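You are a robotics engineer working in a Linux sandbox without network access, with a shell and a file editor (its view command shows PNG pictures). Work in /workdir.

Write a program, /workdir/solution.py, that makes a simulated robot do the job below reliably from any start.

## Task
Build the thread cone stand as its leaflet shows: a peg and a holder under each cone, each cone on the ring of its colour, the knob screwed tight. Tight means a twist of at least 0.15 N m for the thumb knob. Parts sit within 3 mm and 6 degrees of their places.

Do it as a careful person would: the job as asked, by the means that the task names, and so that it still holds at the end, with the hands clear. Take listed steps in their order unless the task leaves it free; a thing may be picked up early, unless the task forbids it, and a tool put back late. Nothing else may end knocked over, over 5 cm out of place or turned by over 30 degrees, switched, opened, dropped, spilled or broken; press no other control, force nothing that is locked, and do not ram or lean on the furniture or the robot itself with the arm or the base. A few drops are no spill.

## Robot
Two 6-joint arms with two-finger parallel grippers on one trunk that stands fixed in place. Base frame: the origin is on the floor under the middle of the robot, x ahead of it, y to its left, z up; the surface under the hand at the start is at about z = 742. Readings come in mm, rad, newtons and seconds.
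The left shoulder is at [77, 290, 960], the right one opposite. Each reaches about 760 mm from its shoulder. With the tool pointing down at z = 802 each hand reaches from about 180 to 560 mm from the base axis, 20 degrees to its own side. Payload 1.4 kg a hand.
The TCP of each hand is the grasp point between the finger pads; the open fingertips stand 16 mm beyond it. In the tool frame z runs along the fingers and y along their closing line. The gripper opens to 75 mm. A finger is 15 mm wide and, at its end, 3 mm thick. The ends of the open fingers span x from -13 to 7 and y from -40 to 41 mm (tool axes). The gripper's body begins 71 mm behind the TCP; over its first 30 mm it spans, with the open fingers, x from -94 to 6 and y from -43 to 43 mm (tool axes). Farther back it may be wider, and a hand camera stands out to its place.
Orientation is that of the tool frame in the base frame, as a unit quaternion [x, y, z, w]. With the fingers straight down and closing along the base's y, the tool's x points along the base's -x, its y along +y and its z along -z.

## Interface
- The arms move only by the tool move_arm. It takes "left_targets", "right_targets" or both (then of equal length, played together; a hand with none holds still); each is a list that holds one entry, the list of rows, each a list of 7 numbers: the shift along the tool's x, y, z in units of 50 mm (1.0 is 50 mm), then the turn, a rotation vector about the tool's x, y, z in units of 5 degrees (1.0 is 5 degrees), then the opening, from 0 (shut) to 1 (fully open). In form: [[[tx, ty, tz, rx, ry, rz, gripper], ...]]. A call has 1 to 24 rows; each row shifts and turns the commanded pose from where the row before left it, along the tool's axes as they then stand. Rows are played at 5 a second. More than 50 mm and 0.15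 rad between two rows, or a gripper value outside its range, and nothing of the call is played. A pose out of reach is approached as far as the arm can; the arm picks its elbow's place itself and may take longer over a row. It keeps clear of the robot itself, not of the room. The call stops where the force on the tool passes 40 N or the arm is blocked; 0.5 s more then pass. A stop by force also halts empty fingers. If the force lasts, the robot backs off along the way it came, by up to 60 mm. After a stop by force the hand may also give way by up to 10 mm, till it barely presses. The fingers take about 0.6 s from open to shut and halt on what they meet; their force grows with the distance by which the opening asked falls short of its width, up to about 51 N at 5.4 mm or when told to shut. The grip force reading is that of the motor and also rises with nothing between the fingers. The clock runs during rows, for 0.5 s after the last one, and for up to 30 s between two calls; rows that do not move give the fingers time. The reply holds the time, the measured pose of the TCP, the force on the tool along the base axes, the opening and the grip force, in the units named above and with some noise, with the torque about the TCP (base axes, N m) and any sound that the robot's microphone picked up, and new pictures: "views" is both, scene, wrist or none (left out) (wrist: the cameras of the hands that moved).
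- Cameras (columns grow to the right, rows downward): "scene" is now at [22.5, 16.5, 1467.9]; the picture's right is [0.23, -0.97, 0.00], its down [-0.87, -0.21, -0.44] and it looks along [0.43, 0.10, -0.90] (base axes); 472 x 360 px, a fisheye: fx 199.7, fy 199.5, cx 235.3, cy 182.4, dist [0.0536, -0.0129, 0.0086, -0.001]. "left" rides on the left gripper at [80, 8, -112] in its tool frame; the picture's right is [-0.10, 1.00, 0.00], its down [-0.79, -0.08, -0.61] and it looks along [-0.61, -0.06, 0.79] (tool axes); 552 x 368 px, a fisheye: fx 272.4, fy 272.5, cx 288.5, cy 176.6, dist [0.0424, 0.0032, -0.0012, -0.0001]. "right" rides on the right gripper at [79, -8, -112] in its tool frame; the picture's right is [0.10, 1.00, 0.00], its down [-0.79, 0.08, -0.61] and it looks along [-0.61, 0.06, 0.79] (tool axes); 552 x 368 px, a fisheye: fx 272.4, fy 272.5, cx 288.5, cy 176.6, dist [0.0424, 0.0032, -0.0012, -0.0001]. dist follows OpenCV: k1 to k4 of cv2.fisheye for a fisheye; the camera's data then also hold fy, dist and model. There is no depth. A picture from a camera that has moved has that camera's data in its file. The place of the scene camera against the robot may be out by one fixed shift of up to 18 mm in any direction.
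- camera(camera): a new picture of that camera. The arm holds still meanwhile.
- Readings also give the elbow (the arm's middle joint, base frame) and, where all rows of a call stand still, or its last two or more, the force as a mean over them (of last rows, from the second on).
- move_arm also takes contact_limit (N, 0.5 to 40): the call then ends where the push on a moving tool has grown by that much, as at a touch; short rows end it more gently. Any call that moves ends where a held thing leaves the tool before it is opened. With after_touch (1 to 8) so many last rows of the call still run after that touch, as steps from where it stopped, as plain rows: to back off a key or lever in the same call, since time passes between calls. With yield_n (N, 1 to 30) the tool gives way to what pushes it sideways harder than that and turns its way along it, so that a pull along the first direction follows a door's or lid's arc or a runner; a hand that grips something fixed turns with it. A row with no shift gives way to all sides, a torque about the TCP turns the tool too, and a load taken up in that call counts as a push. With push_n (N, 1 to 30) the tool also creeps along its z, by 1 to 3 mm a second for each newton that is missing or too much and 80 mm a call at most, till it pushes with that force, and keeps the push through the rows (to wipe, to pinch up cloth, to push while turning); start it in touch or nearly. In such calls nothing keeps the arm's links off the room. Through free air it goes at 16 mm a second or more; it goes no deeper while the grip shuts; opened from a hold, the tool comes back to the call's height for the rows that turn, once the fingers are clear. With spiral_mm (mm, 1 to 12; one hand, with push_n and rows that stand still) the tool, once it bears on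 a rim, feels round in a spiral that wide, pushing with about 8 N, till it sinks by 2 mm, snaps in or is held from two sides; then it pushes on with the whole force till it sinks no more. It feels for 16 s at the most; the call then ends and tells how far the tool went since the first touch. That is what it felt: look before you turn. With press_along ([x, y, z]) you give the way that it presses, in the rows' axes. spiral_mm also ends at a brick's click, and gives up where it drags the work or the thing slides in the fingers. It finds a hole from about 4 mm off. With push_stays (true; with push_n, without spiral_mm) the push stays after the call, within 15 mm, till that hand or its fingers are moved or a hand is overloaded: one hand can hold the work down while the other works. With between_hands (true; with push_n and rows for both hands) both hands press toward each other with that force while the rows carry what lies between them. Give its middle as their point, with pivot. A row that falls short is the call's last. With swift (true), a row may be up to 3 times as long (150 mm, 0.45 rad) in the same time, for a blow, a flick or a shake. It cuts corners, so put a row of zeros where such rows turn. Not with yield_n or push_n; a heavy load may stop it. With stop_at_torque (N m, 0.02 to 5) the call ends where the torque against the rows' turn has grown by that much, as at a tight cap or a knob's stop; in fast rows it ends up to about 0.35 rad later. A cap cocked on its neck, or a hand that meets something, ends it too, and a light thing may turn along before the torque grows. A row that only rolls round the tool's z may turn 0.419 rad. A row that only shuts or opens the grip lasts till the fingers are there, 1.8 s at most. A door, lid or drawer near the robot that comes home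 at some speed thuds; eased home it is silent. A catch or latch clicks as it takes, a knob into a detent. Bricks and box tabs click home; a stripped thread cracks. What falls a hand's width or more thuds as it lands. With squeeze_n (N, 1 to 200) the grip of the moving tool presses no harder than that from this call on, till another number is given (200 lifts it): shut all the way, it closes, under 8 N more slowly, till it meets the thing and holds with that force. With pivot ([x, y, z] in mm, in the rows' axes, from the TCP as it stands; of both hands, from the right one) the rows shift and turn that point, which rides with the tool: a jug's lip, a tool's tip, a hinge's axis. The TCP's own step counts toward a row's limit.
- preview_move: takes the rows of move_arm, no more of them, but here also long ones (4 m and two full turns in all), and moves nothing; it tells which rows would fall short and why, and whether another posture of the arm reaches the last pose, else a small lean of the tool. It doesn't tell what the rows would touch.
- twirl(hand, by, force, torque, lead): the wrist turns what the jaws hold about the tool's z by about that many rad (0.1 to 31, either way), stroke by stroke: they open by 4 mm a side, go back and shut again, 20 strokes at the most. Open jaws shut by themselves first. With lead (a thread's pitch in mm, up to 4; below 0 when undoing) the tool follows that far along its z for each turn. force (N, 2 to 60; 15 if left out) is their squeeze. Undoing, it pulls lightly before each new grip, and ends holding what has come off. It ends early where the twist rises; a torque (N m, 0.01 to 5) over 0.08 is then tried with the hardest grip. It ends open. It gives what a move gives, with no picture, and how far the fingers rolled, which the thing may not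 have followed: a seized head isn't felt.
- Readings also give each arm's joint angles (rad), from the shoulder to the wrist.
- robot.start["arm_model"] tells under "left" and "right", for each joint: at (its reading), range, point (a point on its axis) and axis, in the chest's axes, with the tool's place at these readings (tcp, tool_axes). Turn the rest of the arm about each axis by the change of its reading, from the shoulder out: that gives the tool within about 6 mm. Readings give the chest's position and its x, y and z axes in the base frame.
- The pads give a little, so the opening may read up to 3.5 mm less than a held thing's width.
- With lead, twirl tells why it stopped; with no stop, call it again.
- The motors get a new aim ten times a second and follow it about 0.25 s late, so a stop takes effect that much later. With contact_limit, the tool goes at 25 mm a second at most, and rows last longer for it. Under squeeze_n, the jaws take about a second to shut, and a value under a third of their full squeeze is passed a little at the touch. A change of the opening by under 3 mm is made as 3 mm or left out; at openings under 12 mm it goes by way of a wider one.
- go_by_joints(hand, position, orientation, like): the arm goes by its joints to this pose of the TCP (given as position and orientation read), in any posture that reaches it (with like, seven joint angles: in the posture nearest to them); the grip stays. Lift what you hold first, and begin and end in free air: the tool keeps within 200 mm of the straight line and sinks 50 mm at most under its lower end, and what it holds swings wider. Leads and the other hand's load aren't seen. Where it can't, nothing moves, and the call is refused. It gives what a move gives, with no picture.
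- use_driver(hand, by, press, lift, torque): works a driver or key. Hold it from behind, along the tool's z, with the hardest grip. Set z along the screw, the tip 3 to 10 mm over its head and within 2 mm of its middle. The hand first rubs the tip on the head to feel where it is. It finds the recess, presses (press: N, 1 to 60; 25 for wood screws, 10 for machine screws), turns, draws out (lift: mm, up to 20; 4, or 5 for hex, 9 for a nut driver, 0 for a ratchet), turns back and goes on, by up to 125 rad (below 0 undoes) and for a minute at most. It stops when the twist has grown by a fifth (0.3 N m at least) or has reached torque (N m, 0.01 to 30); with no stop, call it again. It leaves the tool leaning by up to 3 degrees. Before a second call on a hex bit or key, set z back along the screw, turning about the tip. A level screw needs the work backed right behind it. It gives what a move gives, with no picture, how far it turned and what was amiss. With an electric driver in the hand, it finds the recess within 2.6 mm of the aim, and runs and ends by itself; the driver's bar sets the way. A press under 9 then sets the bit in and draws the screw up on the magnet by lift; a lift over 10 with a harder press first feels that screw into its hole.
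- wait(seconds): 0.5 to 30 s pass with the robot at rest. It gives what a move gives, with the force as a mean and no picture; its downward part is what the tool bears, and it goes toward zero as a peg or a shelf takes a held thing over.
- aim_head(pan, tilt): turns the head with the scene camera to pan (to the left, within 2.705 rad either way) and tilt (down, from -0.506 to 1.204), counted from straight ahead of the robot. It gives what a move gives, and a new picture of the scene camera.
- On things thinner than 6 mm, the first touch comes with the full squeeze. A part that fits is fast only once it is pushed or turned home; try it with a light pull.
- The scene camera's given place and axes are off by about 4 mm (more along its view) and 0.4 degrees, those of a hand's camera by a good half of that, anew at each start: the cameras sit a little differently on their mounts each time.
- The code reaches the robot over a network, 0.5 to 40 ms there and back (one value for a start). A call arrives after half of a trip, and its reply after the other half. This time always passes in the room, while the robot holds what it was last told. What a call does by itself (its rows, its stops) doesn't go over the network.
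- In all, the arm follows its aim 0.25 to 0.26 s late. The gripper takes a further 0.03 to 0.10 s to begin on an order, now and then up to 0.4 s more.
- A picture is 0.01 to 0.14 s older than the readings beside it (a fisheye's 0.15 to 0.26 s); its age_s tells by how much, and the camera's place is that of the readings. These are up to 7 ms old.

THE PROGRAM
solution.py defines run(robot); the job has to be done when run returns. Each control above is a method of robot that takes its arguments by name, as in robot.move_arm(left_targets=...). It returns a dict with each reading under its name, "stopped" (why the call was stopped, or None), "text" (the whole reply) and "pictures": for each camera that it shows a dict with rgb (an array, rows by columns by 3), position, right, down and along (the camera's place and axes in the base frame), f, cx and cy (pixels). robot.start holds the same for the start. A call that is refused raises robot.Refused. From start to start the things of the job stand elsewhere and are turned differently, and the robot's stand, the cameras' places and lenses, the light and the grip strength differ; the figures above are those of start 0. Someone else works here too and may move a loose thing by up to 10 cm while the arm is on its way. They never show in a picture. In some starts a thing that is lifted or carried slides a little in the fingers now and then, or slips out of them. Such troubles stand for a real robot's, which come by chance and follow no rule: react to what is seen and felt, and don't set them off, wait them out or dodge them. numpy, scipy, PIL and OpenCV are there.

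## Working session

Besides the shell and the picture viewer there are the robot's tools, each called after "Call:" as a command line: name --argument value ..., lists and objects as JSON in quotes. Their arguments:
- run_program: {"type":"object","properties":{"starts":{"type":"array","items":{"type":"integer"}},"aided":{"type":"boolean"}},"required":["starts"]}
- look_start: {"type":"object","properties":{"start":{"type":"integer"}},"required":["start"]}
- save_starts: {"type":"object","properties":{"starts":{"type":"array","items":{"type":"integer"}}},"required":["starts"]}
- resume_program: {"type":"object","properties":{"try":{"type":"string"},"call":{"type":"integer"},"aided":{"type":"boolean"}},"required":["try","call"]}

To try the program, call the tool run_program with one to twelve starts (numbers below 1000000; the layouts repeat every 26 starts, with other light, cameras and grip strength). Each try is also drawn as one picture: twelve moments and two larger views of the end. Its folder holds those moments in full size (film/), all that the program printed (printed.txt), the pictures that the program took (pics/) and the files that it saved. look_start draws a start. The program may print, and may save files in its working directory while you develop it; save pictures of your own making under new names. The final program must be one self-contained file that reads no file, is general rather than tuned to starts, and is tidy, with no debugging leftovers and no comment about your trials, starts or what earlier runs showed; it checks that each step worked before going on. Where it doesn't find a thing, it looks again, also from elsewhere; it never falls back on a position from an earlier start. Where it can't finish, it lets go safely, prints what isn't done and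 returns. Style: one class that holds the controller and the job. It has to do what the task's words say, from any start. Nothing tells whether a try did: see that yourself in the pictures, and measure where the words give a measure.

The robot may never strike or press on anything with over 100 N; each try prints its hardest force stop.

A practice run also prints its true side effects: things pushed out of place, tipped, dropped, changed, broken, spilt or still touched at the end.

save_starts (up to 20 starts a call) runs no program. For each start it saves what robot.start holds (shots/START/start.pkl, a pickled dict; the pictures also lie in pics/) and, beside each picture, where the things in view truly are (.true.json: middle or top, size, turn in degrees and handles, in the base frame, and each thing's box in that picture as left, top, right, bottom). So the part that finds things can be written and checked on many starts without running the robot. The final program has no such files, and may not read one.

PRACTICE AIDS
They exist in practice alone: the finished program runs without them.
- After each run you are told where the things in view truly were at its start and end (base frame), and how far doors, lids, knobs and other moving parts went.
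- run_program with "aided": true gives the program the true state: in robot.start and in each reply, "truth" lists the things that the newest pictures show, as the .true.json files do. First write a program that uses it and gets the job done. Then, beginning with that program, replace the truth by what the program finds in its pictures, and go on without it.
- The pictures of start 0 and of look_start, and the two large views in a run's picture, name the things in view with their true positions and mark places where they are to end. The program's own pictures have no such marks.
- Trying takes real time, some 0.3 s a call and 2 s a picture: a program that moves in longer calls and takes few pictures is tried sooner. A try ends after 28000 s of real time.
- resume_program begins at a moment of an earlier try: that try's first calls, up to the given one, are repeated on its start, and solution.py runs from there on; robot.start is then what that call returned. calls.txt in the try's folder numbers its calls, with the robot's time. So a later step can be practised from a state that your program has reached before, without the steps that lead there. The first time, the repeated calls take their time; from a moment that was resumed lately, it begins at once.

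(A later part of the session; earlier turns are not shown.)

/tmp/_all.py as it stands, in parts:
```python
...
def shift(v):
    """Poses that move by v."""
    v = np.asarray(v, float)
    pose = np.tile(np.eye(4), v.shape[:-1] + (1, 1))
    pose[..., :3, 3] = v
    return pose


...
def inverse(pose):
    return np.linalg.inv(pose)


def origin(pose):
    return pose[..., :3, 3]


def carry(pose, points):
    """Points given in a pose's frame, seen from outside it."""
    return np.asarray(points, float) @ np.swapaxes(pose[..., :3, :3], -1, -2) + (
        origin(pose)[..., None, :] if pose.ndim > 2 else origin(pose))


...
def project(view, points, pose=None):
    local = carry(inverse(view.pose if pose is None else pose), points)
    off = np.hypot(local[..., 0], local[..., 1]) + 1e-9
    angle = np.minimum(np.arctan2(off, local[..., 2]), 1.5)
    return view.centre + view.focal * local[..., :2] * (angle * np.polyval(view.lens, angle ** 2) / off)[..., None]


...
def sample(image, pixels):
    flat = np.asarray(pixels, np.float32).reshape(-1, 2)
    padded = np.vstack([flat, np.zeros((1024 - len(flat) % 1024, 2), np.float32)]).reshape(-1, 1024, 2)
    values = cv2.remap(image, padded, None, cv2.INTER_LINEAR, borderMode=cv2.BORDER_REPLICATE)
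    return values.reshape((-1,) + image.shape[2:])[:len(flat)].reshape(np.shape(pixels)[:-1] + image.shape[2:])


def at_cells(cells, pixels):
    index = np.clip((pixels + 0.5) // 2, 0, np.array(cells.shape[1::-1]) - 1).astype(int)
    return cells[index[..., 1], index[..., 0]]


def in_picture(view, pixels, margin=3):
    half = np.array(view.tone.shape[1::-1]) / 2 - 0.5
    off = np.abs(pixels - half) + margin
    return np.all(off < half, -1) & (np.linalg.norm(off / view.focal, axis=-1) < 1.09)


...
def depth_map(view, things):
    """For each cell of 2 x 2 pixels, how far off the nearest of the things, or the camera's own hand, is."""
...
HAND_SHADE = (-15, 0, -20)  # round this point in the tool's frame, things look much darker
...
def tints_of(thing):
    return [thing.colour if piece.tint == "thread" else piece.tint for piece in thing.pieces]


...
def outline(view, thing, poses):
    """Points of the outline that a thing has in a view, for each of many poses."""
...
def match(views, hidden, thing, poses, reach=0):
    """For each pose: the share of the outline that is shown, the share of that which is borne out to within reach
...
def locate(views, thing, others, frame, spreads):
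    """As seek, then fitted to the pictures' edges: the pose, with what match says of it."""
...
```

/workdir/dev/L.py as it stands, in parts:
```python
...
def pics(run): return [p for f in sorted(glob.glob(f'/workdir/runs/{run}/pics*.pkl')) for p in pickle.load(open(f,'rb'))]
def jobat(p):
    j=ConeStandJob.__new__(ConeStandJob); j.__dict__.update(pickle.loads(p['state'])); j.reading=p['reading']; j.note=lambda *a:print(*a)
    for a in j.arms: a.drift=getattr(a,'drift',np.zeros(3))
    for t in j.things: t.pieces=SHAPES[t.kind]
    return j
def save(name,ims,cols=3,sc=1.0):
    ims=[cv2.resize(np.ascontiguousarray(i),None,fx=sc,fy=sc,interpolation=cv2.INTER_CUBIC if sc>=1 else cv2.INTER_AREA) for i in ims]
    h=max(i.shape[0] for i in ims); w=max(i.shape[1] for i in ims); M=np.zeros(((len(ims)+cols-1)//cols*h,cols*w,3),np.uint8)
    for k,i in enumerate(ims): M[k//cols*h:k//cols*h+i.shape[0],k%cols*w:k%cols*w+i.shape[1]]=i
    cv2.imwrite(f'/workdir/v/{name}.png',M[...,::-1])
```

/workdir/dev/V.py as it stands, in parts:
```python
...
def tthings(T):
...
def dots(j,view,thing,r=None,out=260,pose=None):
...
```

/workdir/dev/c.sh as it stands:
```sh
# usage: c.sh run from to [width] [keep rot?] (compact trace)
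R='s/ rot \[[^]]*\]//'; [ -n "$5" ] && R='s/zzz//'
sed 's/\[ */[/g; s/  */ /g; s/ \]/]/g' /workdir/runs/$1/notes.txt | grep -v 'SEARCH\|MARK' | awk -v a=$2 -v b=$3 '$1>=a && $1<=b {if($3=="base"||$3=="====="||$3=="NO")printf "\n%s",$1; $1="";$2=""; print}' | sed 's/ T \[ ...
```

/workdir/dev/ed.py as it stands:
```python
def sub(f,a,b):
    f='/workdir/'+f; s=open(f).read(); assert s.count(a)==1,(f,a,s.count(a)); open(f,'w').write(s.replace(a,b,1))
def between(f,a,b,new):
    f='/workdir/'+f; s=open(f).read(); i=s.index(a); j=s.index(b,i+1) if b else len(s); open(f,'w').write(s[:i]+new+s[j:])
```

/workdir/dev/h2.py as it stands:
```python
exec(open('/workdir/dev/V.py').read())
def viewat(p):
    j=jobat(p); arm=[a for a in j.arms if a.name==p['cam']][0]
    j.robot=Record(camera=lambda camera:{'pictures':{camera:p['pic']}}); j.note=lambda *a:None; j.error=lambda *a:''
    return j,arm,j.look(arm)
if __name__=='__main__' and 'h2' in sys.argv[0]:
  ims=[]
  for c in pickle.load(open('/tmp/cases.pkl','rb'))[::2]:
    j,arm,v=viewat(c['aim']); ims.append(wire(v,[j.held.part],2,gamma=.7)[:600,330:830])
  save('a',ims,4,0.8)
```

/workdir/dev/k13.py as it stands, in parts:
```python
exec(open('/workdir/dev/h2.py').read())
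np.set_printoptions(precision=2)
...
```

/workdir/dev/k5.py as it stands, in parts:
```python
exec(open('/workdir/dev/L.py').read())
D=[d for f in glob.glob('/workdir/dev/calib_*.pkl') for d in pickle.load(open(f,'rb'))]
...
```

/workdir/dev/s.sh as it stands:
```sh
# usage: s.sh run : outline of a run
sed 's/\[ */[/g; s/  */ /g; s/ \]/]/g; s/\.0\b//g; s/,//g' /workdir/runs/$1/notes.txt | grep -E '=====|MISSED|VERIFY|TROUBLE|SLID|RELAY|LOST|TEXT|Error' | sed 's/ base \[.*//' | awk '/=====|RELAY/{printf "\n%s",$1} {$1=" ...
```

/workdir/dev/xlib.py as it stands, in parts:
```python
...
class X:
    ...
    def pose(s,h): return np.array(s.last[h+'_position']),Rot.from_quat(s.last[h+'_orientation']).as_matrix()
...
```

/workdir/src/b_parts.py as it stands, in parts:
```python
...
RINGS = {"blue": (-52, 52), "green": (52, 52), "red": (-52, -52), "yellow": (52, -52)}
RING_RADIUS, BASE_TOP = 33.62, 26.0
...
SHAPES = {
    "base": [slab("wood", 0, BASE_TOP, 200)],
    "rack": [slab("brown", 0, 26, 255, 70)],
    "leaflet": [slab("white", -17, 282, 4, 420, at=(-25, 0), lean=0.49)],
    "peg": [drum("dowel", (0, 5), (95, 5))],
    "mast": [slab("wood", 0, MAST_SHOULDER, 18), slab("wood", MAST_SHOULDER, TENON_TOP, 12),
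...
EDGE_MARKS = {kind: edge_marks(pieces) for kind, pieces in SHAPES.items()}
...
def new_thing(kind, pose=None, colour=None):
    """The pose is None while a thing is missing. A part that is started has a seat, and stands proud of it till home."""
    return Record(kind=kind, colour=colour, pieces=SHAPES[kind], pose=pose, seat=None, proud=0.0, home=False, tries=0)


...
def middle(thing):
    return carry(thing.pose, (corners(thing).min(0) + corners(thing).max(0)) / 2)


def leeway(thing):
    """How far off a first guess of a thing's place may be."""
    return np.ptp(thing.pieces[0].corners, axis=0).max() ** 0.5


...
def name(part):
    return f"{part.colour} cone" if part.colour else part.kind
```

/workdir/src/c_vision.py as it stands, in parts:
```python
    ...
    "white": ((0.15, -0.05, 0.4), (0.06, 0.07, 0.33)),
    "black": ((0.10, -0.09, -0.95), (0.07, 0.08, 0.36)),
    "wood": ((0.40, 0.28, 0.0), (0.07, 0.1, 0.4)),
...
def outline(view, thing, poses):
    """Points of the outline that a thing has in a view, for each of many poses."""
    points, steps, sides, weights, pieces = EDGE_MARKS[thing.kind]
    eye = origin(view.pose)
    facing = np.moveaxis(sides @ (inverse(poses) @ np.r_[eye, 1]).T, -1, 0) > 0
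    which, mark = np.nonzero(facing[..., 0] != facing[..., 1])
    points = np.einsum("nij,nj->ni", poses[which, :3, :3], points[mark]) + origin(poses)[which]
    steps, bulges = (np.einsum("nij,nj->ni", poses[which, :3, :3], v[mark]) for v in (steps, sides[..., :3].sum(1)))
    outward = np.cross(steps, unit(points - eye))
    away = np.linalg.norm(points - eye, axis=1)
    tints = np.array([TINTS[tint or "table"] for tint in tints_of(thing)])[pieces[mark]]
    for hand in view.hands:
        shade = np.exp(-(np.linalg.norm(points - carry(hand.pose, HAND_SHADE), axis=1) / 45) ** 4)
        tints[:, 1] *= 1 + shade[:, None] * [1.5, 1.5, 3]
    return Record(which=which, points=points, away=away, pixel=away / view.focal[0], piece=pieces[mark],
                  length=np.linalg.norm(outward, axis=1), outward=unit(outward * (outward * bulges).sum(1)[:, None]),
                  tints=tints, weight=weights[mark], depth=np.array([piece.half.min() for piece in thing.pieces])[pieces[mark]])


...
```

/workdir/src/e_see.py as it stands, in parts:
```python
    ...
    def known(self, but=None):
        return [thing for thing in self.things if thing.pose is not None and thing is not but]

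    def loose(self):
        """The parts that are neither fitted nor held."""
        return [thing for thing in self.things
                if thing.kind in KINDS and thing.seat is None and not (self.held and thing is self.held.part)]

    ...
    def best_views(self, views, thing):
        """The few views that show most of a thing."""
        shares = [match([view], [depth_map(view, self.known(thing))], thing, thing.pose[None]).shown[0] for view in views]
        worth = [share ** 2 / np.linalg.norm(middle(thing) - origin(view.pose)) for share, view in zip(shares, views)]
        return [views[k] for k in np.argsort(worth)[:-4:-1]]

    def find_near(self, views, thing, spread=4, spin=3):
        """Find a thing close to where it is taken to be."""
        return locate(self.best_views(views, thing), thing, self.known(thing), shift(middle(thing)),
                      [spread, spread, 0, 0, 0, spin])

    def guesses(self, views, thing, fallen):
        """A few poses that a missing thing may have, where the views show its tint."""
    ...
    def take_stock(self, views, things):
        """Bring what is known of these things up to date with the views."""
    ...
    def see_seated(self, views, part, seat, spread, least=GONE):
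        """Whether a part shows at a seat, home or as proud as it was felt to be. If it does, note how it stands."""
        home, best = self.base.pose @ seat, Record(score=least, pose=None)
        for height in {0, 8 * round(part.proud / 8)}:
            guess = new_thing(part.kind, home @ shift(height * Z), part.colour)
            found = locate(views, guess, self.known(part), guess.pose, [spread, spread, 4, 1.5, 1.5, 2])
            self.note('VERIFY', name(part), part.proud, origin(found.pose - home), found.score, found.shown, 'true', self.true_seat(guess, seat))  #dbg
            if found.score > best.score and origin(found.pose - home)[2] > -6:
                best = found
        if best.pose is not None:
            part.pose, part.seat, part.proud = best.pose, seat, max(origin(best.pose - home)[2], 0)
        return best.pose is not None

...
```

Call:
run_program --starts '[79,80]' --aided true

```text
start 79: the program ran to its end; ended at 1106 s after 628 calls; force stops 0; side effects: none; picture: runs/031_start79/film.png
truly, at the start (base frame, mm): cone stand base middle [493.0, -108.0, 750.0], turned 0.0 degrees; spool peg middle [536.0, 248.0, 791.0], turned -102.0 degrees; cone holder middle [301.0, 113.0, 751.0], turned -100.0 degrees; red thread cone middle [478.0, -281.0, 794.0], turned 29.0 degrees; spool peg middle [526.0, 199.0, 791.0], turned -102.0 degrees; cone holder middle [274.0, -45.0, 751.0], turned -104.0 degrees; yellow thread cone middle [283.0, -241.0, 794.0], turned 38.0 degrees; spool peg middle [515.0, 150.0, 791.0], turned -102.0 degrees; cone holder middle [275.0, -119.0, 751.0], turned -177.0 degrees; green thread cone middle [489.0, -406.0, 794.0], turned -101.0 degrees; spool peg middle [505.0, 101.0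, 791.0], turned -102.0 degrees; cone holder middle [623.0, 80.0, 751.0], turned 85.0 degrees; blue thread cone middle [375.0, -504.0, 794.0], turned -40.0 degrees; square mast middle [495.0, 52.0, 849.0], turned -102.0 degrees; thread guide cross middle [305.0, -378.0, 746.0], turned -180.0 degrees; thumb knob middle [494.0, 318.0, 747.0], turned 69.0 degrees
truly, at the end (base frame, mm): cone stand base middle [492.0, -108.0, 750.0], turned 0.0 degrees; red thread cone middle [440.0, -159.0, 820.0], turned 60.0 degrees; cone holder middle [544.0, -160.0, 777.0], turned -86.0 degrees; yellow thread cone middle [294.0, -252.0, 794.0], turned 33.0 degrees; green thread cone middle [545.0, -56.0, 820.0], turned -119.0 degrees; blue thread cone middle [438.0, -55.0, 820.0], turned 86.0 degrees; square mast middle [492.0, -108.0, 852.0], turned 180.0 degrees; thread guide cross middle [305.0, -378.0, 746.0], turned -180.0 degrees; thumb knob middle [494.0, 318.0, 747.0], turned 69.0 degrees
The peg goes no farther, and may not be home.
Looking again, because no cone is to be seen.
Looking again, because no cone is to be seen.
Looking again, because no cone is to be seen.
Looking again, because no cone is to be seen.
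Looking again, because no cone is to be seen.
Not in place: yellow cone, cross, knob

start 80: the program ran to its end; ended at 1236 s after 688 calls; force stops 0; side effects: none; picture: runs/031_start80/film.png
truly, at the start (base frame, mm): cone stand base middle [511.0, -31.0, 745.0], turned -179.0 degrees; spool peg middle [527.0, 335.0, 785.0], turned -89.0 degrees; cone holder middle [300.0, 184.0, 746.0], turned -1.0 degrees; red thread cone middle [561.0, -337.0, 789.0], turned -94.0 degrees; spool peg middle [529.0, 285.0, 785.0], turned -89.0 degrees; cone holder middle [309.0, 3.0, 746.0], turned 87.0 degrees; yellow thread cone middle [505.0, -196.0, 789.0], turned -163.0 degrees; spool peg middle [530.0, 235.0, 785.0], turned -89.0 degrees; cone holder middle [377.0, 121.0, 746.0], turned 64.0 degrees; green thread cone middle [305.0, -135.0, 789.0], turned 165.0 degrees; spool peg middle [531.0, 185.0, 785.0], turned -89.0 degrees; cone holder middle [650.0, 278.0, 746.0], turned 58.0 degrees; blue thread cone middle [449.0, -347.0, 789.0], turned 160.0 degrees; square mast middle [532.0, 135.0, 844.0], turned -89.0 degrees; thread guide cross middle [321.0, -353.0, 741.0], turned -163.0 degrees; thumb knob middle [389.0, 376.0, 741.0], turned 28.0 degrees
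truly, at the end (base frame, mm): cone stand base middle [510.0, -31.0, 745.0], turned -179.0 degrees; red thread cone middle [562.0, 21.0, 815.0], turned -98.0 degrees; yellow thread cone middle [458.0, 20.0, 815.0], turned 173.0 degrees; green thread cone middle [459.0, -85.0, 815.0], turned 159.0 degrees; blue thread cone middle [560.0, -81.0, 815.0], turned -117.0 degrees; square mast middle [510.0, -31.0, 846.0], turned -90.0 degrees; thread guide cross middle [510.0, -30.0, 934.0], turned -92.0 degrees; thumb knob middle [510.0, -30.0, 952.0], turned -52.0 degrees
Looking again, because the peg is no longer where it was.
The stand is built.
```

```bash
cd /workdir; sh dev/s.sh 031_start79 230; sh dev/s.sh 031_start80 230; grep -h 'END\|REPORT\|calibrated' runs/031_*/notes.txt | cut -c1-250
```

```text
54 peg left 35.00 40.14 [511.1 148.8 748.] green; V 0.43 [-0.5 -0.6 -0.1] 0.95 0.77 true [-0.1 0.1 0.5] tilt 1;
86 FINISH peg right 30.00 29.57; V 0 [0.1 -0.2 -1.2] 0.88 0.75 true [-0.1 0.1 0.5] tilt 1; V 0.00 [0.1 -0.3 0.6] 0.97 0.77 true [-0.1 0.1 0.5] tilt 0;
101 peg right 60.00 38.89 [521.4 198.2 748.] yellow; SLID 0.70 0.88 0.13; V 12.80 [0.5 -0.2 12.3] 0.98 0.82 true [3. 1. 13.5] tilt 4; V 12.80 [0.4 -0.2 12.3] 0.98 0.82 true [3. 1. 13.5] tilt 4;
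135 FINISH peg right 20.00 31.48; V 12.27 [0.5 -0.1 14.6] 0.90 1.00 true [3. 1. 13.5] tilt 4; V 12.27 [0.1 -0.2 15.8] 0.90 1.00 true [3. 1. 13.5] tilt 4; V 5.07 [0.2 -0.4 1.4] 0.95 0.78 true [2. 1. 2.5] tilt 2; V 5.07 [0.6 -0.3 15
151 FINISH peg right 20.00 31.47; V 1.35 [0.1 -0.2 2.4] 0.87 0.76 true [2. 1. 2.5] tilt 2; V 0.00 [0.2 -0.3 -0.8] 0.93 0.77 true [2. 1. 0.5] tilt 2;
163 peg left 60.00 32.64 [500.1 100.9 748.] red; V 0 [-0. -0. -0.2] 0.98 0.75 true [0. 0. 0.5] tilt 1;
190 FINISH peg right 10.00 32.63; V 0 [0.4 -0. 15.] 0.58 1.00 true [0. 0. 0.5] tilt 1; V 0 [-0. -0. 6.] 0.68 0.81 true [-1. 0. 0.5] tilt 1;
208 FINISH peg right 10.00 32.63; V 5.96 [0.3 0.2 15.] 0.56 1.00 true [-1. 0. 0.5] tilt 1; V 5.96 [0.1 0.1 15.7] 0.56 1.00 true [-1. 0. 0.5] tilt 1; V 0 [-0. -0.2 -0.8] 0.67 0.78 true [-1. 0. 0.5] tilt 2;
224 FINISH peg right 10.00 32.63; V 0 [0.2 0.3 15.8] 0.51 1.00 true [-1. 0. 0.5] tilt 2; V 2.33 [0.5 0.1 15.] 0.69 1.00 true [-2. -1. 0.5] tilt 3;
243 peg left 20.00 45.63 [532. 247.1 748.] blue; V 0.00 [-0.1 -0.2 -0.6] 0.94 0.77 true [-1. 0. 0.5] tilt 0;
277 mast right 45.00 40.73 [490.3 51.8 748.] None; V 0 [-0.6 0.2 0.2] 0.85 0.67 true [0. 0. 1.] tilt 0;
304 FINISH mast right 20.00 30.67; V 0.20 [0. 0. -0.7] 0.70 0.82 true [0. 0. 1.] tilt 0; V 0.00 [-0. -0.2 0.2] 0.86 0.92 true [-1. 0. 1.] tilt 0;
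318 holder right 45.00 26.82 [268.7 -43.7 742.] yellow; V 0.00 [-0.8 0.1 -0.5] 0.77 0.92 true [0. 0. 0.] tilt 0;
345 holder left 50.00 20.98 [271. -117.8 742.] green; V 1.37 [0.5 -0.4 -0.3] 0.90 0.92 true [1. 0. 0.] tilt 0;
376 holder right 45.00 30.67 [295.1 117.6 742.] red; MISSED; V 1.32 [-0.2 0.1 -0.5] 0.85 0.93 true [0. 0. 0.] tilt 0;
423 holder left 35.00 37.56 [620.7 79.8 742.] blue; V 1.75 [-0.5 -0.3 -0.6] 0.98 0.92 true [-1. 0. 0.] tilt 0;
453 red cone right 40.00 43.32 [474.7 -280.4 742.] red; V 0.00 [-0.3 0.3 -0.5] 0.91 1.00 true [0. 1. 0.] tilt 0;
476 blue cone right 10.00 43.05 [370.9 -504.1 742.] blue; V 0.00 [-1.1 0.8 -0.2] 0.74 1.00 true [-2. 1. 0.] tilt 0;
501 RELAY green cone right [485. -405.9 742.] [425. -280. 742.] 62.79;
517 green cone left 60.00 37.18 [423.7 -280.3 742.1] green; V 0.00 [2.2 0.5 2.] 0.81 0.85 true [1. 0. 0.] tilt 0; TROUBLE no cone is to be seen; TROUBLE no cone is to be seen; TROUBLE no cone is to be seen; TROUBLE no cone is to b


53 peg left 45.00 38.61 [530.4 346.2 748.] blue; V 7.69 [2. 0.9 6.1] 0.97 0.80 true [-0.1 0.9 6.5] tilt 1; V 7.69 [2. 0.9 6.1] 0.97 0.80 true [-0.1 0.9 6.5] tilt 1;
83 FINISH peg right 30.00 29.44; V 6.07 [-0. 0.1 4.8] 0.93 0.78 true [-0.1 0.9 6.5] tilt 1; V 6.07 [-0.1 0.1 6.] 0.93 0.79 true [-0.1 0.9 6.5] tilt 1; V 0.00 [0.1 -0.1 -0.9] 0.97 0.77 true [-0.1 0.9 -0.5] tilt 0;
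98 peg left 30.00 41.35 [533.4 246.4 748.] red; V 0.00 [-0.1 -0.2 -0.4] 0.95 0.78 true [0.1 -0.1 -0.5] tilt 0;
132 peg left 30.00 45.26 [535.2 196.5 748.] green; TROUBLE the peg is no longer where it was; LOST rack [534.3 243.9 742.] 0.08 0.99; LOST peg [531.6 296.3 748.] 0.17 1.00;
154 peg left 30.00 44.93 [507.5 388.8 748.] green; V 0.00 [-0.1 -0.3 -3.] 0.96 0.76 true [-0.1 0.1 -0.5] tilt 0;
186 peg left 0.00 42.56 [485.9 292.4 748.] yellow; V 0.00 [0. -0.2 2.6] 0.57 0.78 true [0.1 0.1 -0.5] tilt 0;
217 mast left 45.00 41.10 [470.7 234.1 748.] None; V 0.00 [-0.2 0.4 -1.3] 0.92 0.81 true [0. 0. -0.] tilt 0;
239 holder left 45.00 27.62 [381.2 131.8 742.] red; V 2.99 [-0. -0.7 -1.] 0.97 0.92 true [0.1 -1.1 -0.] tilt 0;
267 holder right 50.00 23.56 [298.3 186. 742.] blue; V 0.00 [-0.5 0.1 -0.5] 0.86 0.93 true [0.9 -0.1 -0.] tilt 0;
294 holder right 45.00 40.36 [312.8 12.2 742.] green; V 0.00 [0.2 -0.2 -0.6] 0.97 0.93 true [0.9 0.1 -0.] tilt 0;
317 holder left 35.00 34.12 [654.4 290.6 742.] yellow; V 2.89 [0.4 -0.6 -1.] 1.00 0.93 true [0.1 0.1 -0.] tilt 0;
345 green cone right 35.00 43.62 [310.7 -125.6 742.] green; V 0.00 [-0. -1.7 -0.8] 0.88 1.00 true [-0.1 1.1 -0.] tilt 0;
367 yellow cone right 45.00 39.36 [513.8 -185. 742.] yellow; V 0.00 [0.8 -1.5 0.3] 0.87 0.94 true [-0.9 0.1 -0.] tilt 0;
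387 blue cone right 60.00 36.33 [458.9 -336.9 742.] blue; V 0.00 [-0.4 0.3 -0.2] 0.81 0.88 true [2.9 -1.1 -0.] tilt 0;
409 RELAY red cone right [571.4 -325.2 742.] [495. -245. 742.] 62.42;
425 red cone left 60.00 36.83 [496.1 -244.4 748.4] red; SLID 0.70 0.84 0.17; MISSED; V 0.00 [0. -2.3 -0.1] 0.83 0.87 true [-0.9 0.9 -0.] tilt 0;
456 cross right 35.00 39.75 [331. -344.2 742.] None; V 0.00 [-1.9 -1. 1.] 0.83 0.95 true [0. 0. -0.] tilt 0;
482 knob left 35.00 39.56 [392.2 386.3 742.] None; V 7.42 [-1.3 0.6 5.6] 0.96 1.00 true [-0. -1. 5.5] tilt 0; V 7.42 [-1.5 0.7 5.7] 0.96 1.00 true [-0. -1. 5.5] tilt 0;
514 FINISH knob right 60.00 35.11; V 5.57 [-1.7 -0. 7.6] 0.81 1.00 true [-0. -1. 5.5] tilt 0; V 5.57 [-1.6 -0.4 7.7] 0.81 1.00 true [-0. -1. 5.5] tilt 0; V 0.00 [-0.8 3. -0.3] 1.00 1.00 true [-0. -1. -0.5] tilt 0;

  17   34.8 calibrated 7 0.91 [ 0.   0.1  0.1  1.5 -0.1 -2.7] [-3.4  0.5  0.5]
  33   65.3 calibrated 7 0.98 [-0.2  0.2 -0.2  2.1 -2.7  4.3] [-3.5  5.5  3.6]
  54  104.6 REPORT co4 co3 co2 yellow cone:MISSING ma2 pe2 pe3 pe4 pe4 cr3 ho4 ho2 ho4 ho1 kn5
 563  940.0 REPORT yellow cone:MISSING cr2 kn4
 584  989.2 REPORT yellow cone:MISSING cr2 kn4
 605 1039.1 REPORT yellow cone:MISSING cr2 kn4
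 626 1090.0 REPORT yellow cone:MISSING cr3 kn5
 628 1105.6 END cone[-52,-51,83]t0 peg[52,-52,56]t1 hold[52,-52,40]t0 cone[53,52,83]t0 cone[-54,53,83]t0 mast[0,0,115]t0
  17   33.8 calibrated 7 0.91 [-0.3  0.   0.1  3.8 -1.8 -0.9] [3.9 7.9 8.4]
  32   64.3 calibrated 7 0.74 [ 0.2  0.5 -0.1 -5.7  0.  -0.9] [8.8 5.6 6.1]
  53  104.6 REPORT co1 co2 co1 co0 mast:MISSING pe2 pe2 pe3 pe2 cr1 ho1 ho3 ho3 ho10 kn1
 154  302.4 REPORT co1 co3 co1 co1 ma4 pe1 pe3 cr1 ho1 ho4 ho2 ho11 kn1
 688 1235.6 END cone[-53,-51,83]t0 cone[51,-52,83]t0 cone[52,53,83]t0 cone[-49,51,83]t0 mast[0,0,114]t0 cros[0,-1,202]t0 knob[0,-1,220]t0
```

```bash
cd /workdir; rm -f v/a.png; cat > dev/k14.py <<'EOF'
exec(open('/workdir/dev/h2.py').read())
P=pics(sys.argv[1]); a,b=int(sys.argv[2]),int(sys.argv[3]); ims=[]
for p in P:
    if a<=p['n']<=b and p['cam']!='scene':
        im=p['pic']['rgb'].copy(); cv2.putText(im,f"{p['n']} {p['cam']}",(3,14),0,.5,(255,255,0)); ims.append(im)
save('a',ims,int(sys.argv[4]) if len(sys.argv)>4 else 2)
EOF
python dev/k14.py 031_start79 34 43; sh dev/c.sh 031_start80 409 436 110
```

```text
409 NO BASE 0.00 0.02; VERIFY blue cone 0.00 [-0.4 0.3 -0.2] 0.81 0.88 true [2.9 -1.1 -0] tilt 0 base [510 -31 745] -179; RELAY red cone right [571.4 -325.2 742] [495 -245 742] 62.42; inspect [1.9 -0.5 0.4] 0.83 0.90 err [3.1 -0.9 0.4] tilt 0/0; gripped [-1.2 -0.1 -0.8] 46.10 17.60; hold [-0.2 0.2 0.6] [-0 0 -0] 0.96 1.00 err [3.8 0.1 -0.5] tilt 1.6/2 -> [3.6 0.3 0.1] tilt 1.6/2 gap 46.10;
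425 ===== red cone left 60.00 36.83 [496.1 -244.4 748.4] red; inspect [0.9 -0.5 -7.5] 0.65 0.51 err [0.1 0.5 -1.2] tilt 0.3/0; gripped [-0.8 0.3 -0.9] 43.50 16.30; hold [0.6 0.2 -0.1] [0.1 -0 0] 0.83 0.84 err [-0.9 1 -0.3] tilt 1.8/1 -> [-0.3 0.6 -0.4] tilt 1.8/1 gap 43.5; bring red cone 29.59 [0.3 -1 0];
```

View /workdir/v/a.png

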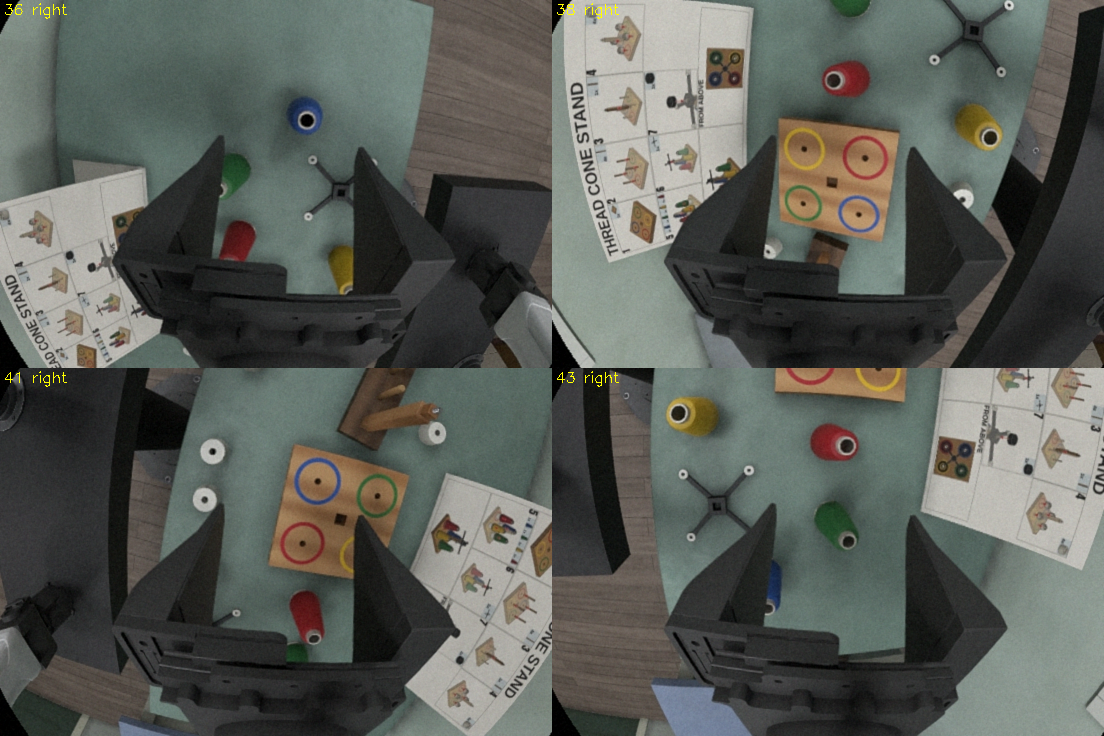

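```bash
cd /workdir; cat > dev/sv.py <<'EOF'
exec(open('/workdir/dev/h2.py').read())
def surveys(run):
    """each survey of a run: job as before it, views, truth"""
    P=pics(run); L=open(f'/workdir/runs/{run}/notes.txt').read().split('\n')
    for n in [int(l.split()[0]) for l in L if ' REPORT ' in l]:
        ps=[p for p in P if p['n']<=n and p['cam']!='scene'][-8:]
        ps=[p for p in ps if p['pic']['position'][2]>1100]
        j=jobat(ps[-1]); views=[viewat(p)[2] for p in ps]; T={}
        for p in ps: T.update({(t['name'],tuple(np.round(t['centre']))):t for t in p['truth']})
        T=tthings(T.values()); b=[t for t in T if t.kind=='base'][0]; D=j.base.pose@inverse(b.pose)
        for t in T: t.pose=D@t.pose
        yield n,j,views,T
EOF
cat > /tmp/t.py <<'EOF'
exec(open('/workdir/dev/sv.py').read())
np.set_printoptions(precision=2)
for run in sorted(os.path.basename(r) for r in glob.glob('/workdir/runs/0[23][167]_start[3-9]*')):
    n,j,views,T=next(surveys(run)); o=[]
    for col in RINGS:
        t=[t for t in T if t.colour==col][0]; vs=j.best_views(views,t)[:2]
        tones=np.vstack([sample(v.tone,project(v,(l:=outline(v,t,t.pose[None])).points-5*l.outward))[l.piece==0] for v in vs])
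        o.append(np.median(tones,0))
    print(run[-2:],*o)
EOF
python /tmp/t.py
```

```text
30 [-0.18 -0.61 -0.42] [-0.28  0.15 -0.45] [ 0.92  0.01 -0.54] [ 0.24  0.7  -0.03]
31 [-0.08 -0.52 -0.35] [-0.3   0.27 -0.49] [ 1.05  0.05 -0.43] [ 0.35  1.02 -0.17]
32 [-0.19 -0.52 -0.31] [-0.31  0.3  -0.46] [ 0.52 -0.02  0.07] [ 0.31  0.78 -0.09]
34 [-0.27 -0.54 -0.32] [-0.24  0.31 -0.24] [ 0.77 -0.16 -0.47] [ 0.42  0.91 -0.08]
36 [-0.16 -0.62 -0.47] [-0.33  0.21 -0.36] [ 0.89 -0.08 -0.37] [ 0.28  0.71 -0.07]
53 [-0.11 -0.42 -0.24] [-0.39  0.36 -0.45] [ 1.08 -0.18 -0.28] [0.35 0.84 0.01]
54 [-0.12 -0.58 -0.39] [-0.26  0.19 -0.67] [ 1.02 -0.07 -0.55] [ 0.3   0.79 -0.12]
57 [-0.12 -0.51 -0.3 ] [-0.29  0.25 -0.52] [ 1.03 -0.13 -0.32] [ 0.35  0.78 -0.06]
59 [-0.11 -0.55 -0.45] [-0.29  0.25 -0.31] [ 0.83 -0.01 -0.4 ] [ 0.29  0.73 -0.1 ]
60 [-0.19 -0.53 -0.32] [-0.29  0.25 -0.24] [ 0.82 -0.08 -0.51] [ 0.29  0.77 -0.01]
61 [-0.14 -0.55 -0.34] [-0.32  0.22 -0.39] [ 0.77  0.03 -0.38] [0.24 0.84 0.1 ]
64 [-0.1  -0.53 -0.32] [-0.25  0.2  -0.23] [ 0.9   0.06 -0.5 ] [0.25 0.82 0.03]
67 [-0.23 -0.56 -0.54] [-0.37  0.38 -0.65] [ 0.86 -0.15 -0.56] [ 0.31  0.7  -0.08]
79 [-0.09 -0.32 -0.72] [-0.31  0.34 -0.72] [ 1.02 -0.06 -0.54] [ 0.29  0.77 -0.28]
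80 [-0.16 -0.58 -0.36] [-0.2   0.2  -0.74] [ 0.97 -0.02 -0.6 ] [ 0.28  0.91 -0.3 ]
```

```bash
cd /workdir; cat > /tmp/t.py <<'EOF'
exec(open('/workdir/dev/sv.py').read())
np.set_printoptions(precision=2)
n,j,views,T=next(surveys('031_start79'))
t=[t for t in T if t.colour=='yellow'][0]; th=[t for t in j.things if t.colour=='yellow'][0]
print(origin(t.pose))
for v in views:
    u=project(v,middle(t)); m=match([v],[depth_map(v,j.known())],t,t.pose[None],2.0); print(u.round(),sample(v.tone,u[None]),m.score,m.shown)
for g in j.guesses(views,th,False):
    f=j.find_near(views,new_thing('cone',g,'yellow'),leeway(th),12); print(origin(g),origin(f.pose),f.score,f.shown)
EOF
python /tmp/t.py
```

```text
[ 280.32 -241.36  742.  ]
[345. 272.] [[ 0.3   1.09 -0.42]] [0.17] [0.13]
[426. 127.] [[ 0.31  0.76 -0.11]] [0.25] [1.]
[197. 212.] [[ 0.17  0.01 -1.04]] [0.] [0.]
[138.  47.] [[0.29 0.55 0.  ]] [0.49] [1.]
[262. 400.] [[ 0.16 -0.06 -0.82]] [0.] [0.]
[222. 341.] [[ 0.25 -0.17 -1.62]] [0.] [0.]
[316. -99.] [[0.01 0.01 0.03]] [0.] [0.]
[ 397. -225.] [[ 0.01 -0.    0.21]] [0.] [0.]
[ 282.29 -238.33  742.  ] [ 279.91 -240.82  742.  ] 0.4172744623636032 1.0
[ 307.25 -255.8   742.  ] [ 280.13 -240.92  742.  ] 0.4036727074490369 1.0
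```

```bash
cd /workdir; cat > dev/k15.py <<'EOF'
exec(open('/workdir/dev/sv.py').read())
np.set_printoptions(precision=2); R={}
def add(j,v,t,others,tag):
    l=outline(v,t,t.pose[None]); wide=np.maximum(2,1.5*l.pixel); u=project(v,l.points-np.minimum(wide,l.depth)[:,None]*l.outward)
    ok=in_picture(v,u)&(at_cells(depth_map(v,others),u)>l.away)
    for h in v.hands: ok&=np.linalg.norm(l.points-carry(h.pose,HAND_SHADE),axis=1)>50
    for k,tint in enumerate(tints_of(t)):
        m=ok&(l.piece==k)
        if m.sum()>10: R.setdefault((tint,t.kind,tag),[]).append(np.percentile(sample(v.tone,u[m]),[25,50,75],0))
for run in sorted(os.path.basename(r) for r in glob.glob('/workdir/runs/0[23][167]_start[3-9]*')):
    n,j,views,T=next(surveys(run))
    for t in T:
        o=[u for u in T if u is not t]
        for v in views:
            if match([v],[depth_map(v,o)],t,t.pose[None]).shown[0]>.6:
                g=new_thing(t.kind,locate([v],t,o,shift(middle(t)),[3,3,0,0,0,1]).pose,t.colour); add(j,v,g,o,'far')
    P={p['n']:p for p in pics(run)}
    for l in open(f'/workdir/runs/{run}/notes.txt'):
        if ' hold ' in l:
            j,arm,v=viewat(P[int(l.split()[0])]); add(j,v,j.held.part,j.known(j.held.part),'held')
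for k in sorted(R):
    a=np.vstack(R[k]); print(*k,len(a)//3,np.percentile(a,3,0),np.median(a,0),np.percentile(a,97,0))
EOF
python dev/k15.py
```

```text
black cross far 211 [ 0.07 -0.16 -0.86] [ 0.11 -0.09 -0.43] [ 0.16 -0.05 -0.13]
black cross held 56 [ 0.02 -0.16 -1.38] [ 0.13 -0.1  -1.  ] [ 0.18 -0.01 -0.36]
black knob far 40 [ 0.04 -0.11 -0.98] [ 0.08 -0.07 -0.62] [ 0.13 -0.03 -0.25]
blue cone far 29 [-0.25 -0.57 -0.62] [-0.13 -0.51 -0.36] [-0.05 -0.39 -0.09]
blue cone held 23 [-0.31 -0.69 -0.73] [-0.21 -0.61 -0.54] [-0.05 -0.52 -0.21]
brown rack far 27 [ 0.2  -0.06 -0.91] [ 0.28  0.05 -0.5 ] [ 0.36  0.13 -0.16]
dowel peg far 130 [ 0.3   0.12 -0.51] [ 0.37  0.21 -0.03] [0.48 0.32 0.35]
dowel peg held 120 [ 0.33  0.18 -0.93] [ 0.43  0.31 -0.34] [0.56 0.48 0.05]
green cone far 26 [-0.35  0.14 -0.7 ] [-0.28  0.25 -0.4 ] [-0.22  0.35 -0.18]
green cone held 18 [-0.48  0.23 -0.85] [-0.4   0.31 -0.57] [-0.28  0.41 -0.23]
red cone far 30 [ 0.69 -0.19 -0.64] [ 0.85 -0.04 -0.43] [ 1.03  0.08 -0.22]
red cone held 20 [ 0.87 -0.16 -0.84] [ 1.02 -0.09 -0.64] [ 1.16  0.19 -0.31]
white cone far 119 [ 0.09 -0.19 -0.07] [ 0.18 -0.05  0.26] [0.32 0.14 0.52]
white cross far 151 [ 0.1  -0.18  0.31] [ 0.14 -0.1   0.68] [ 0.19 -0.04  0.95]
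white cross held 56 [ 0.1  -0.14 -0.51] [ 0.15 -0.09  0.44] [ 0.18 -0.04  0.9 ]
white holder far 135 [ 0.1  -0.14  0.02] [ 0.13 -0.07  0.48] [ 0.2  -0.02  0.8 ]
white holder held 29 [ 0.11 -0.08  0.06] [ 0.17 -0.05  0.28] [0.2  0.01 0.57]
white leaflet far 7 [ 0.14 -0.09  0.45] [ 0.18 -0.05  0.72] [ 0.23 -0.04  0.82]
wood base far 39 [ 0.27  0.12 -0.33] [0.33 0.18 0.24] [0.45 0.26 0.47]
wood mast far 46 [ 0.28  0.09 -0.44] [ 0.38  0.21 -0.02] [0.49 0.37 0.23]
wood mast held 16 [ 0.34  0.18 -0.52] [ 0.38  0.31 -0.13] [0.46 0.39 0.11]
yellow cone far 34 [ 0.21  0.56 -0.29] [ 0.28  0.67 -0.03] [0.4  0.86 0.24]
yellow cone held 12 [ 0.22  0.69 -0.38] [ 0.29  0.96 -0.23] [0.37 1.11 0.02]
```

```bash
cd /workdir; python - <<'EOF'
import sys; sys.path.insert(0,'dev')
from ed import *
between('src/c_vision.py','    "black": ((0.10','}\nHAND_SHADE','''    "black": ((0.11, -0.09, -0.9), (0.07, 0.08, 0.36)),
    "wood": ((0.37, 0.25, 0.0), (0.07, 0.1, 0.4)),
    "dowel": ((0.45, 0.35, -0.2), (0.1, 0.15, 0.4)),
    "brown": ((0.32, 0.07, -0.55), (0.07, 0.08, 0.35)),
    "blue": ((-0.19, -0.56, -0.45), (0.12, 0.15, 0.4)),
    "green": ((-0.36, 0.29, -0.5), (0.12, 0.12, 0.4)),
    "red": ((0.98, -0.06, -0.55), (0.22, 0.18, 0.4)),
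    "yellow": ((0.31, 0.89, -0.15), (0.11, 0.2, 0.4)),
''')
sub('src/b_parts.py','''Record(kind=kind, colour=colour, pieces=SHAPES[kind], pose=pose, seat=None, proud=0.0, home=False, tries=0)''','''Record(kind=kind, colour=colour, pieces=SHAPES[kind], marks=EDGE_MARKS[kind], pose=pose,
                  seat=None, proud=0.0, home=False, tries=0)''')
sub('src/c_vision.py','EDGE_MARKS[thing.kind]','thing.marks')
sub('src/e_see.py','''            found = locate(views, guess, self.known(part), guess.pose,''','''            guess.marks = [values[carry(seat, part.marks[0])[:, 2] > BASE_TOP - 1] for values in part.marks]
            found = locate(views, guess, self.known(part), guess.pose,''')
sub('dev/L.py','t.pieces=SHAPES[t.kind]','t.pieces=SHAPES[t.kind]; t.marks=EDGE_MARKS[t.kind]')
EOF
cat > dev/k16.py <<'EOF'
exec(open('/workdir/dev/sv.py').read())
runs=sorted(os.path.basename(r) for r in glob.glob('/workdir/runs/'+sys.argv[1]))[int(sys.argv[2])::2]
for run in runs:
  for n,j,views,T in list(surveys(run))[:2]:
    o=[]; j.note=lambda *a:o.append(a); t0=time.time()
    j.take_stock(views,[j.base,j.rack]+j.loose()); out=[]
    for t in j.loose():
        c=[np.linalg.norm(middle(u)-middle(t)) for u in T if u.kind==t.kind and u.colour==t.colour] if t.pose is not None else []
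        if t.pose is None: out.append(name(t)+':MISSING')
        elif not c or min(c)>4.5: out.append(f"{name(t)}{middle(t)[:2].round()}:{min(c+[999]):.0f}")
    print(run,n,len(views),f'{time.time()-t0:.0f}s',*out,'|',*[f'{a[1]}={a[5]:.2f}' for a in o if a[0]=='SEARCH' and len(a)>4 and a[5]<.7],*['LOST '+a[1] for a in o if a[0]=='LOST'],flush=True)
EOF
python dev/k16.py '0[23][167]_start[3-9]*' 0 > /tmp/o1 2>&1 & python dev/k16.py '0[23][167]_start[3-9]*' 1 > /tmp/o2 2>&1; wait; cat /tmp/o1 /tmp/o2
```

```text
026_start30 53 8 17s green cone[ 389. -385.]:5 |
026_start32 53 8 14s | mast=0.69
026_start36 53 8 17s mast:MISSING |
027_start54 53 8 12s |
027_start54 410 4 2s blue cone[ 462. -353.]:7 green cone[ 321. -138.]:7 red cone[ 574. -344.]:7 yellow cone[ 521. -203.]:8 cross[ 334. -357.]:7 knob[414. 374.]:13 |
027_start59 54 8 13s green cone[ 346. -362.]:5 yellow cone[ 551. -357.]:6 | mast=0.56
027_start59 76 8 5s |
027_start61 55 8 34s | cross=0.59
027_start61 529 8 1s |
027_start67 53 8 17s | holder=0.64 holder=0.61
027_start67 442 8 5s knob[335. 363.]:6 | yellow cone=0.64
031_start80 53 8 17s mast[636. -91.]:268 holder[299. 187.]:9 | holder=0.66 mast=0.52
031_start80 154 8 5s holder[298. 186.]:10 | mast=0.49 LOST rack LOST peg
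026_start31 53 8 14s |
026_start34 53 8 14s blue cone[ 654. -367.]:6 red cone[ 535. -470.]:7 |
027_start53 53 8 13s knob[498. 327.]:5 |
027_start53 164 8 6s blue cone[ 384. -499.]:5 peg[528. -36.]:21 knob[498. 327.]:7 | peg=0.68
027_start57 54 8 13s |
027_start60 53 8 12s red cone[ 544. -462.]:5 |
027_start64 53 8 20s | green cone=0.69 yellow cone=0.69 holder=0.57
027_start64 426 8 10s |
031_start79 54 8 16s holder[ 685. -383.]:470 | holder=0.69 holder=0.67
031_start79 563 8 3s |
```

```bash
cd /workdir; rm -f v/a.png; cat > /tmp/t.py <<'EOF'
exec(open('/workdir/dev/sv.py').read())
ims=[]
for run,kind,at in (('026_start36','mast',None),('031_start80','mast',None),('027_start59','mast',None),('031_start80','holder',(299,187)),('031_start79','holder',(685,-383)),('031_start79','holder',(623,80)),('031_start79','holder',(301,113)),('031_start79','holder',(275,-119))):
    n,j,views,T=next(surveys(run)); j.things=[j.trunk]+T
    t=min([t for t in T if t.kind==kind],key=lambda t:np.linalg.norm(origin(t.pose)[:2]-(at or 0)))
    if at==(685,-383): t.pose=shift([*at,742])
    f=j.find_near(views,t,4,3); print(run,kind,origin(f.pose-t.pose),round(f.score,2),t.t['tilt']); t.pose=f.pose
    ims+=[dots(j,v,t,out=180) for v in j.best_views(views,t)]
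save('a',ims,6)
EOF
python /tmp/t.py
```

```text
026_start36 mast [ 1.4 -1.4  0. ] 0.81 0
031_start80 mast [0.3 0.5 0. ] 0.77 0
027_start59 mast [-0.3 -2.1  0. ] 0.56 0
031_start80 holder [-6.3 -7.6  0. ] 0.65 0
031_start79 holder [-1.3  0.7  0. ] 0.67 0
031_start79 holder [ 2.3 -1.9  0. ] 0.91 0
031_start79 holder [-1.5  5.5  0. ] 0.62 0
031_start79 holder [-0.5  1.7  0. ] 0.64 0
```

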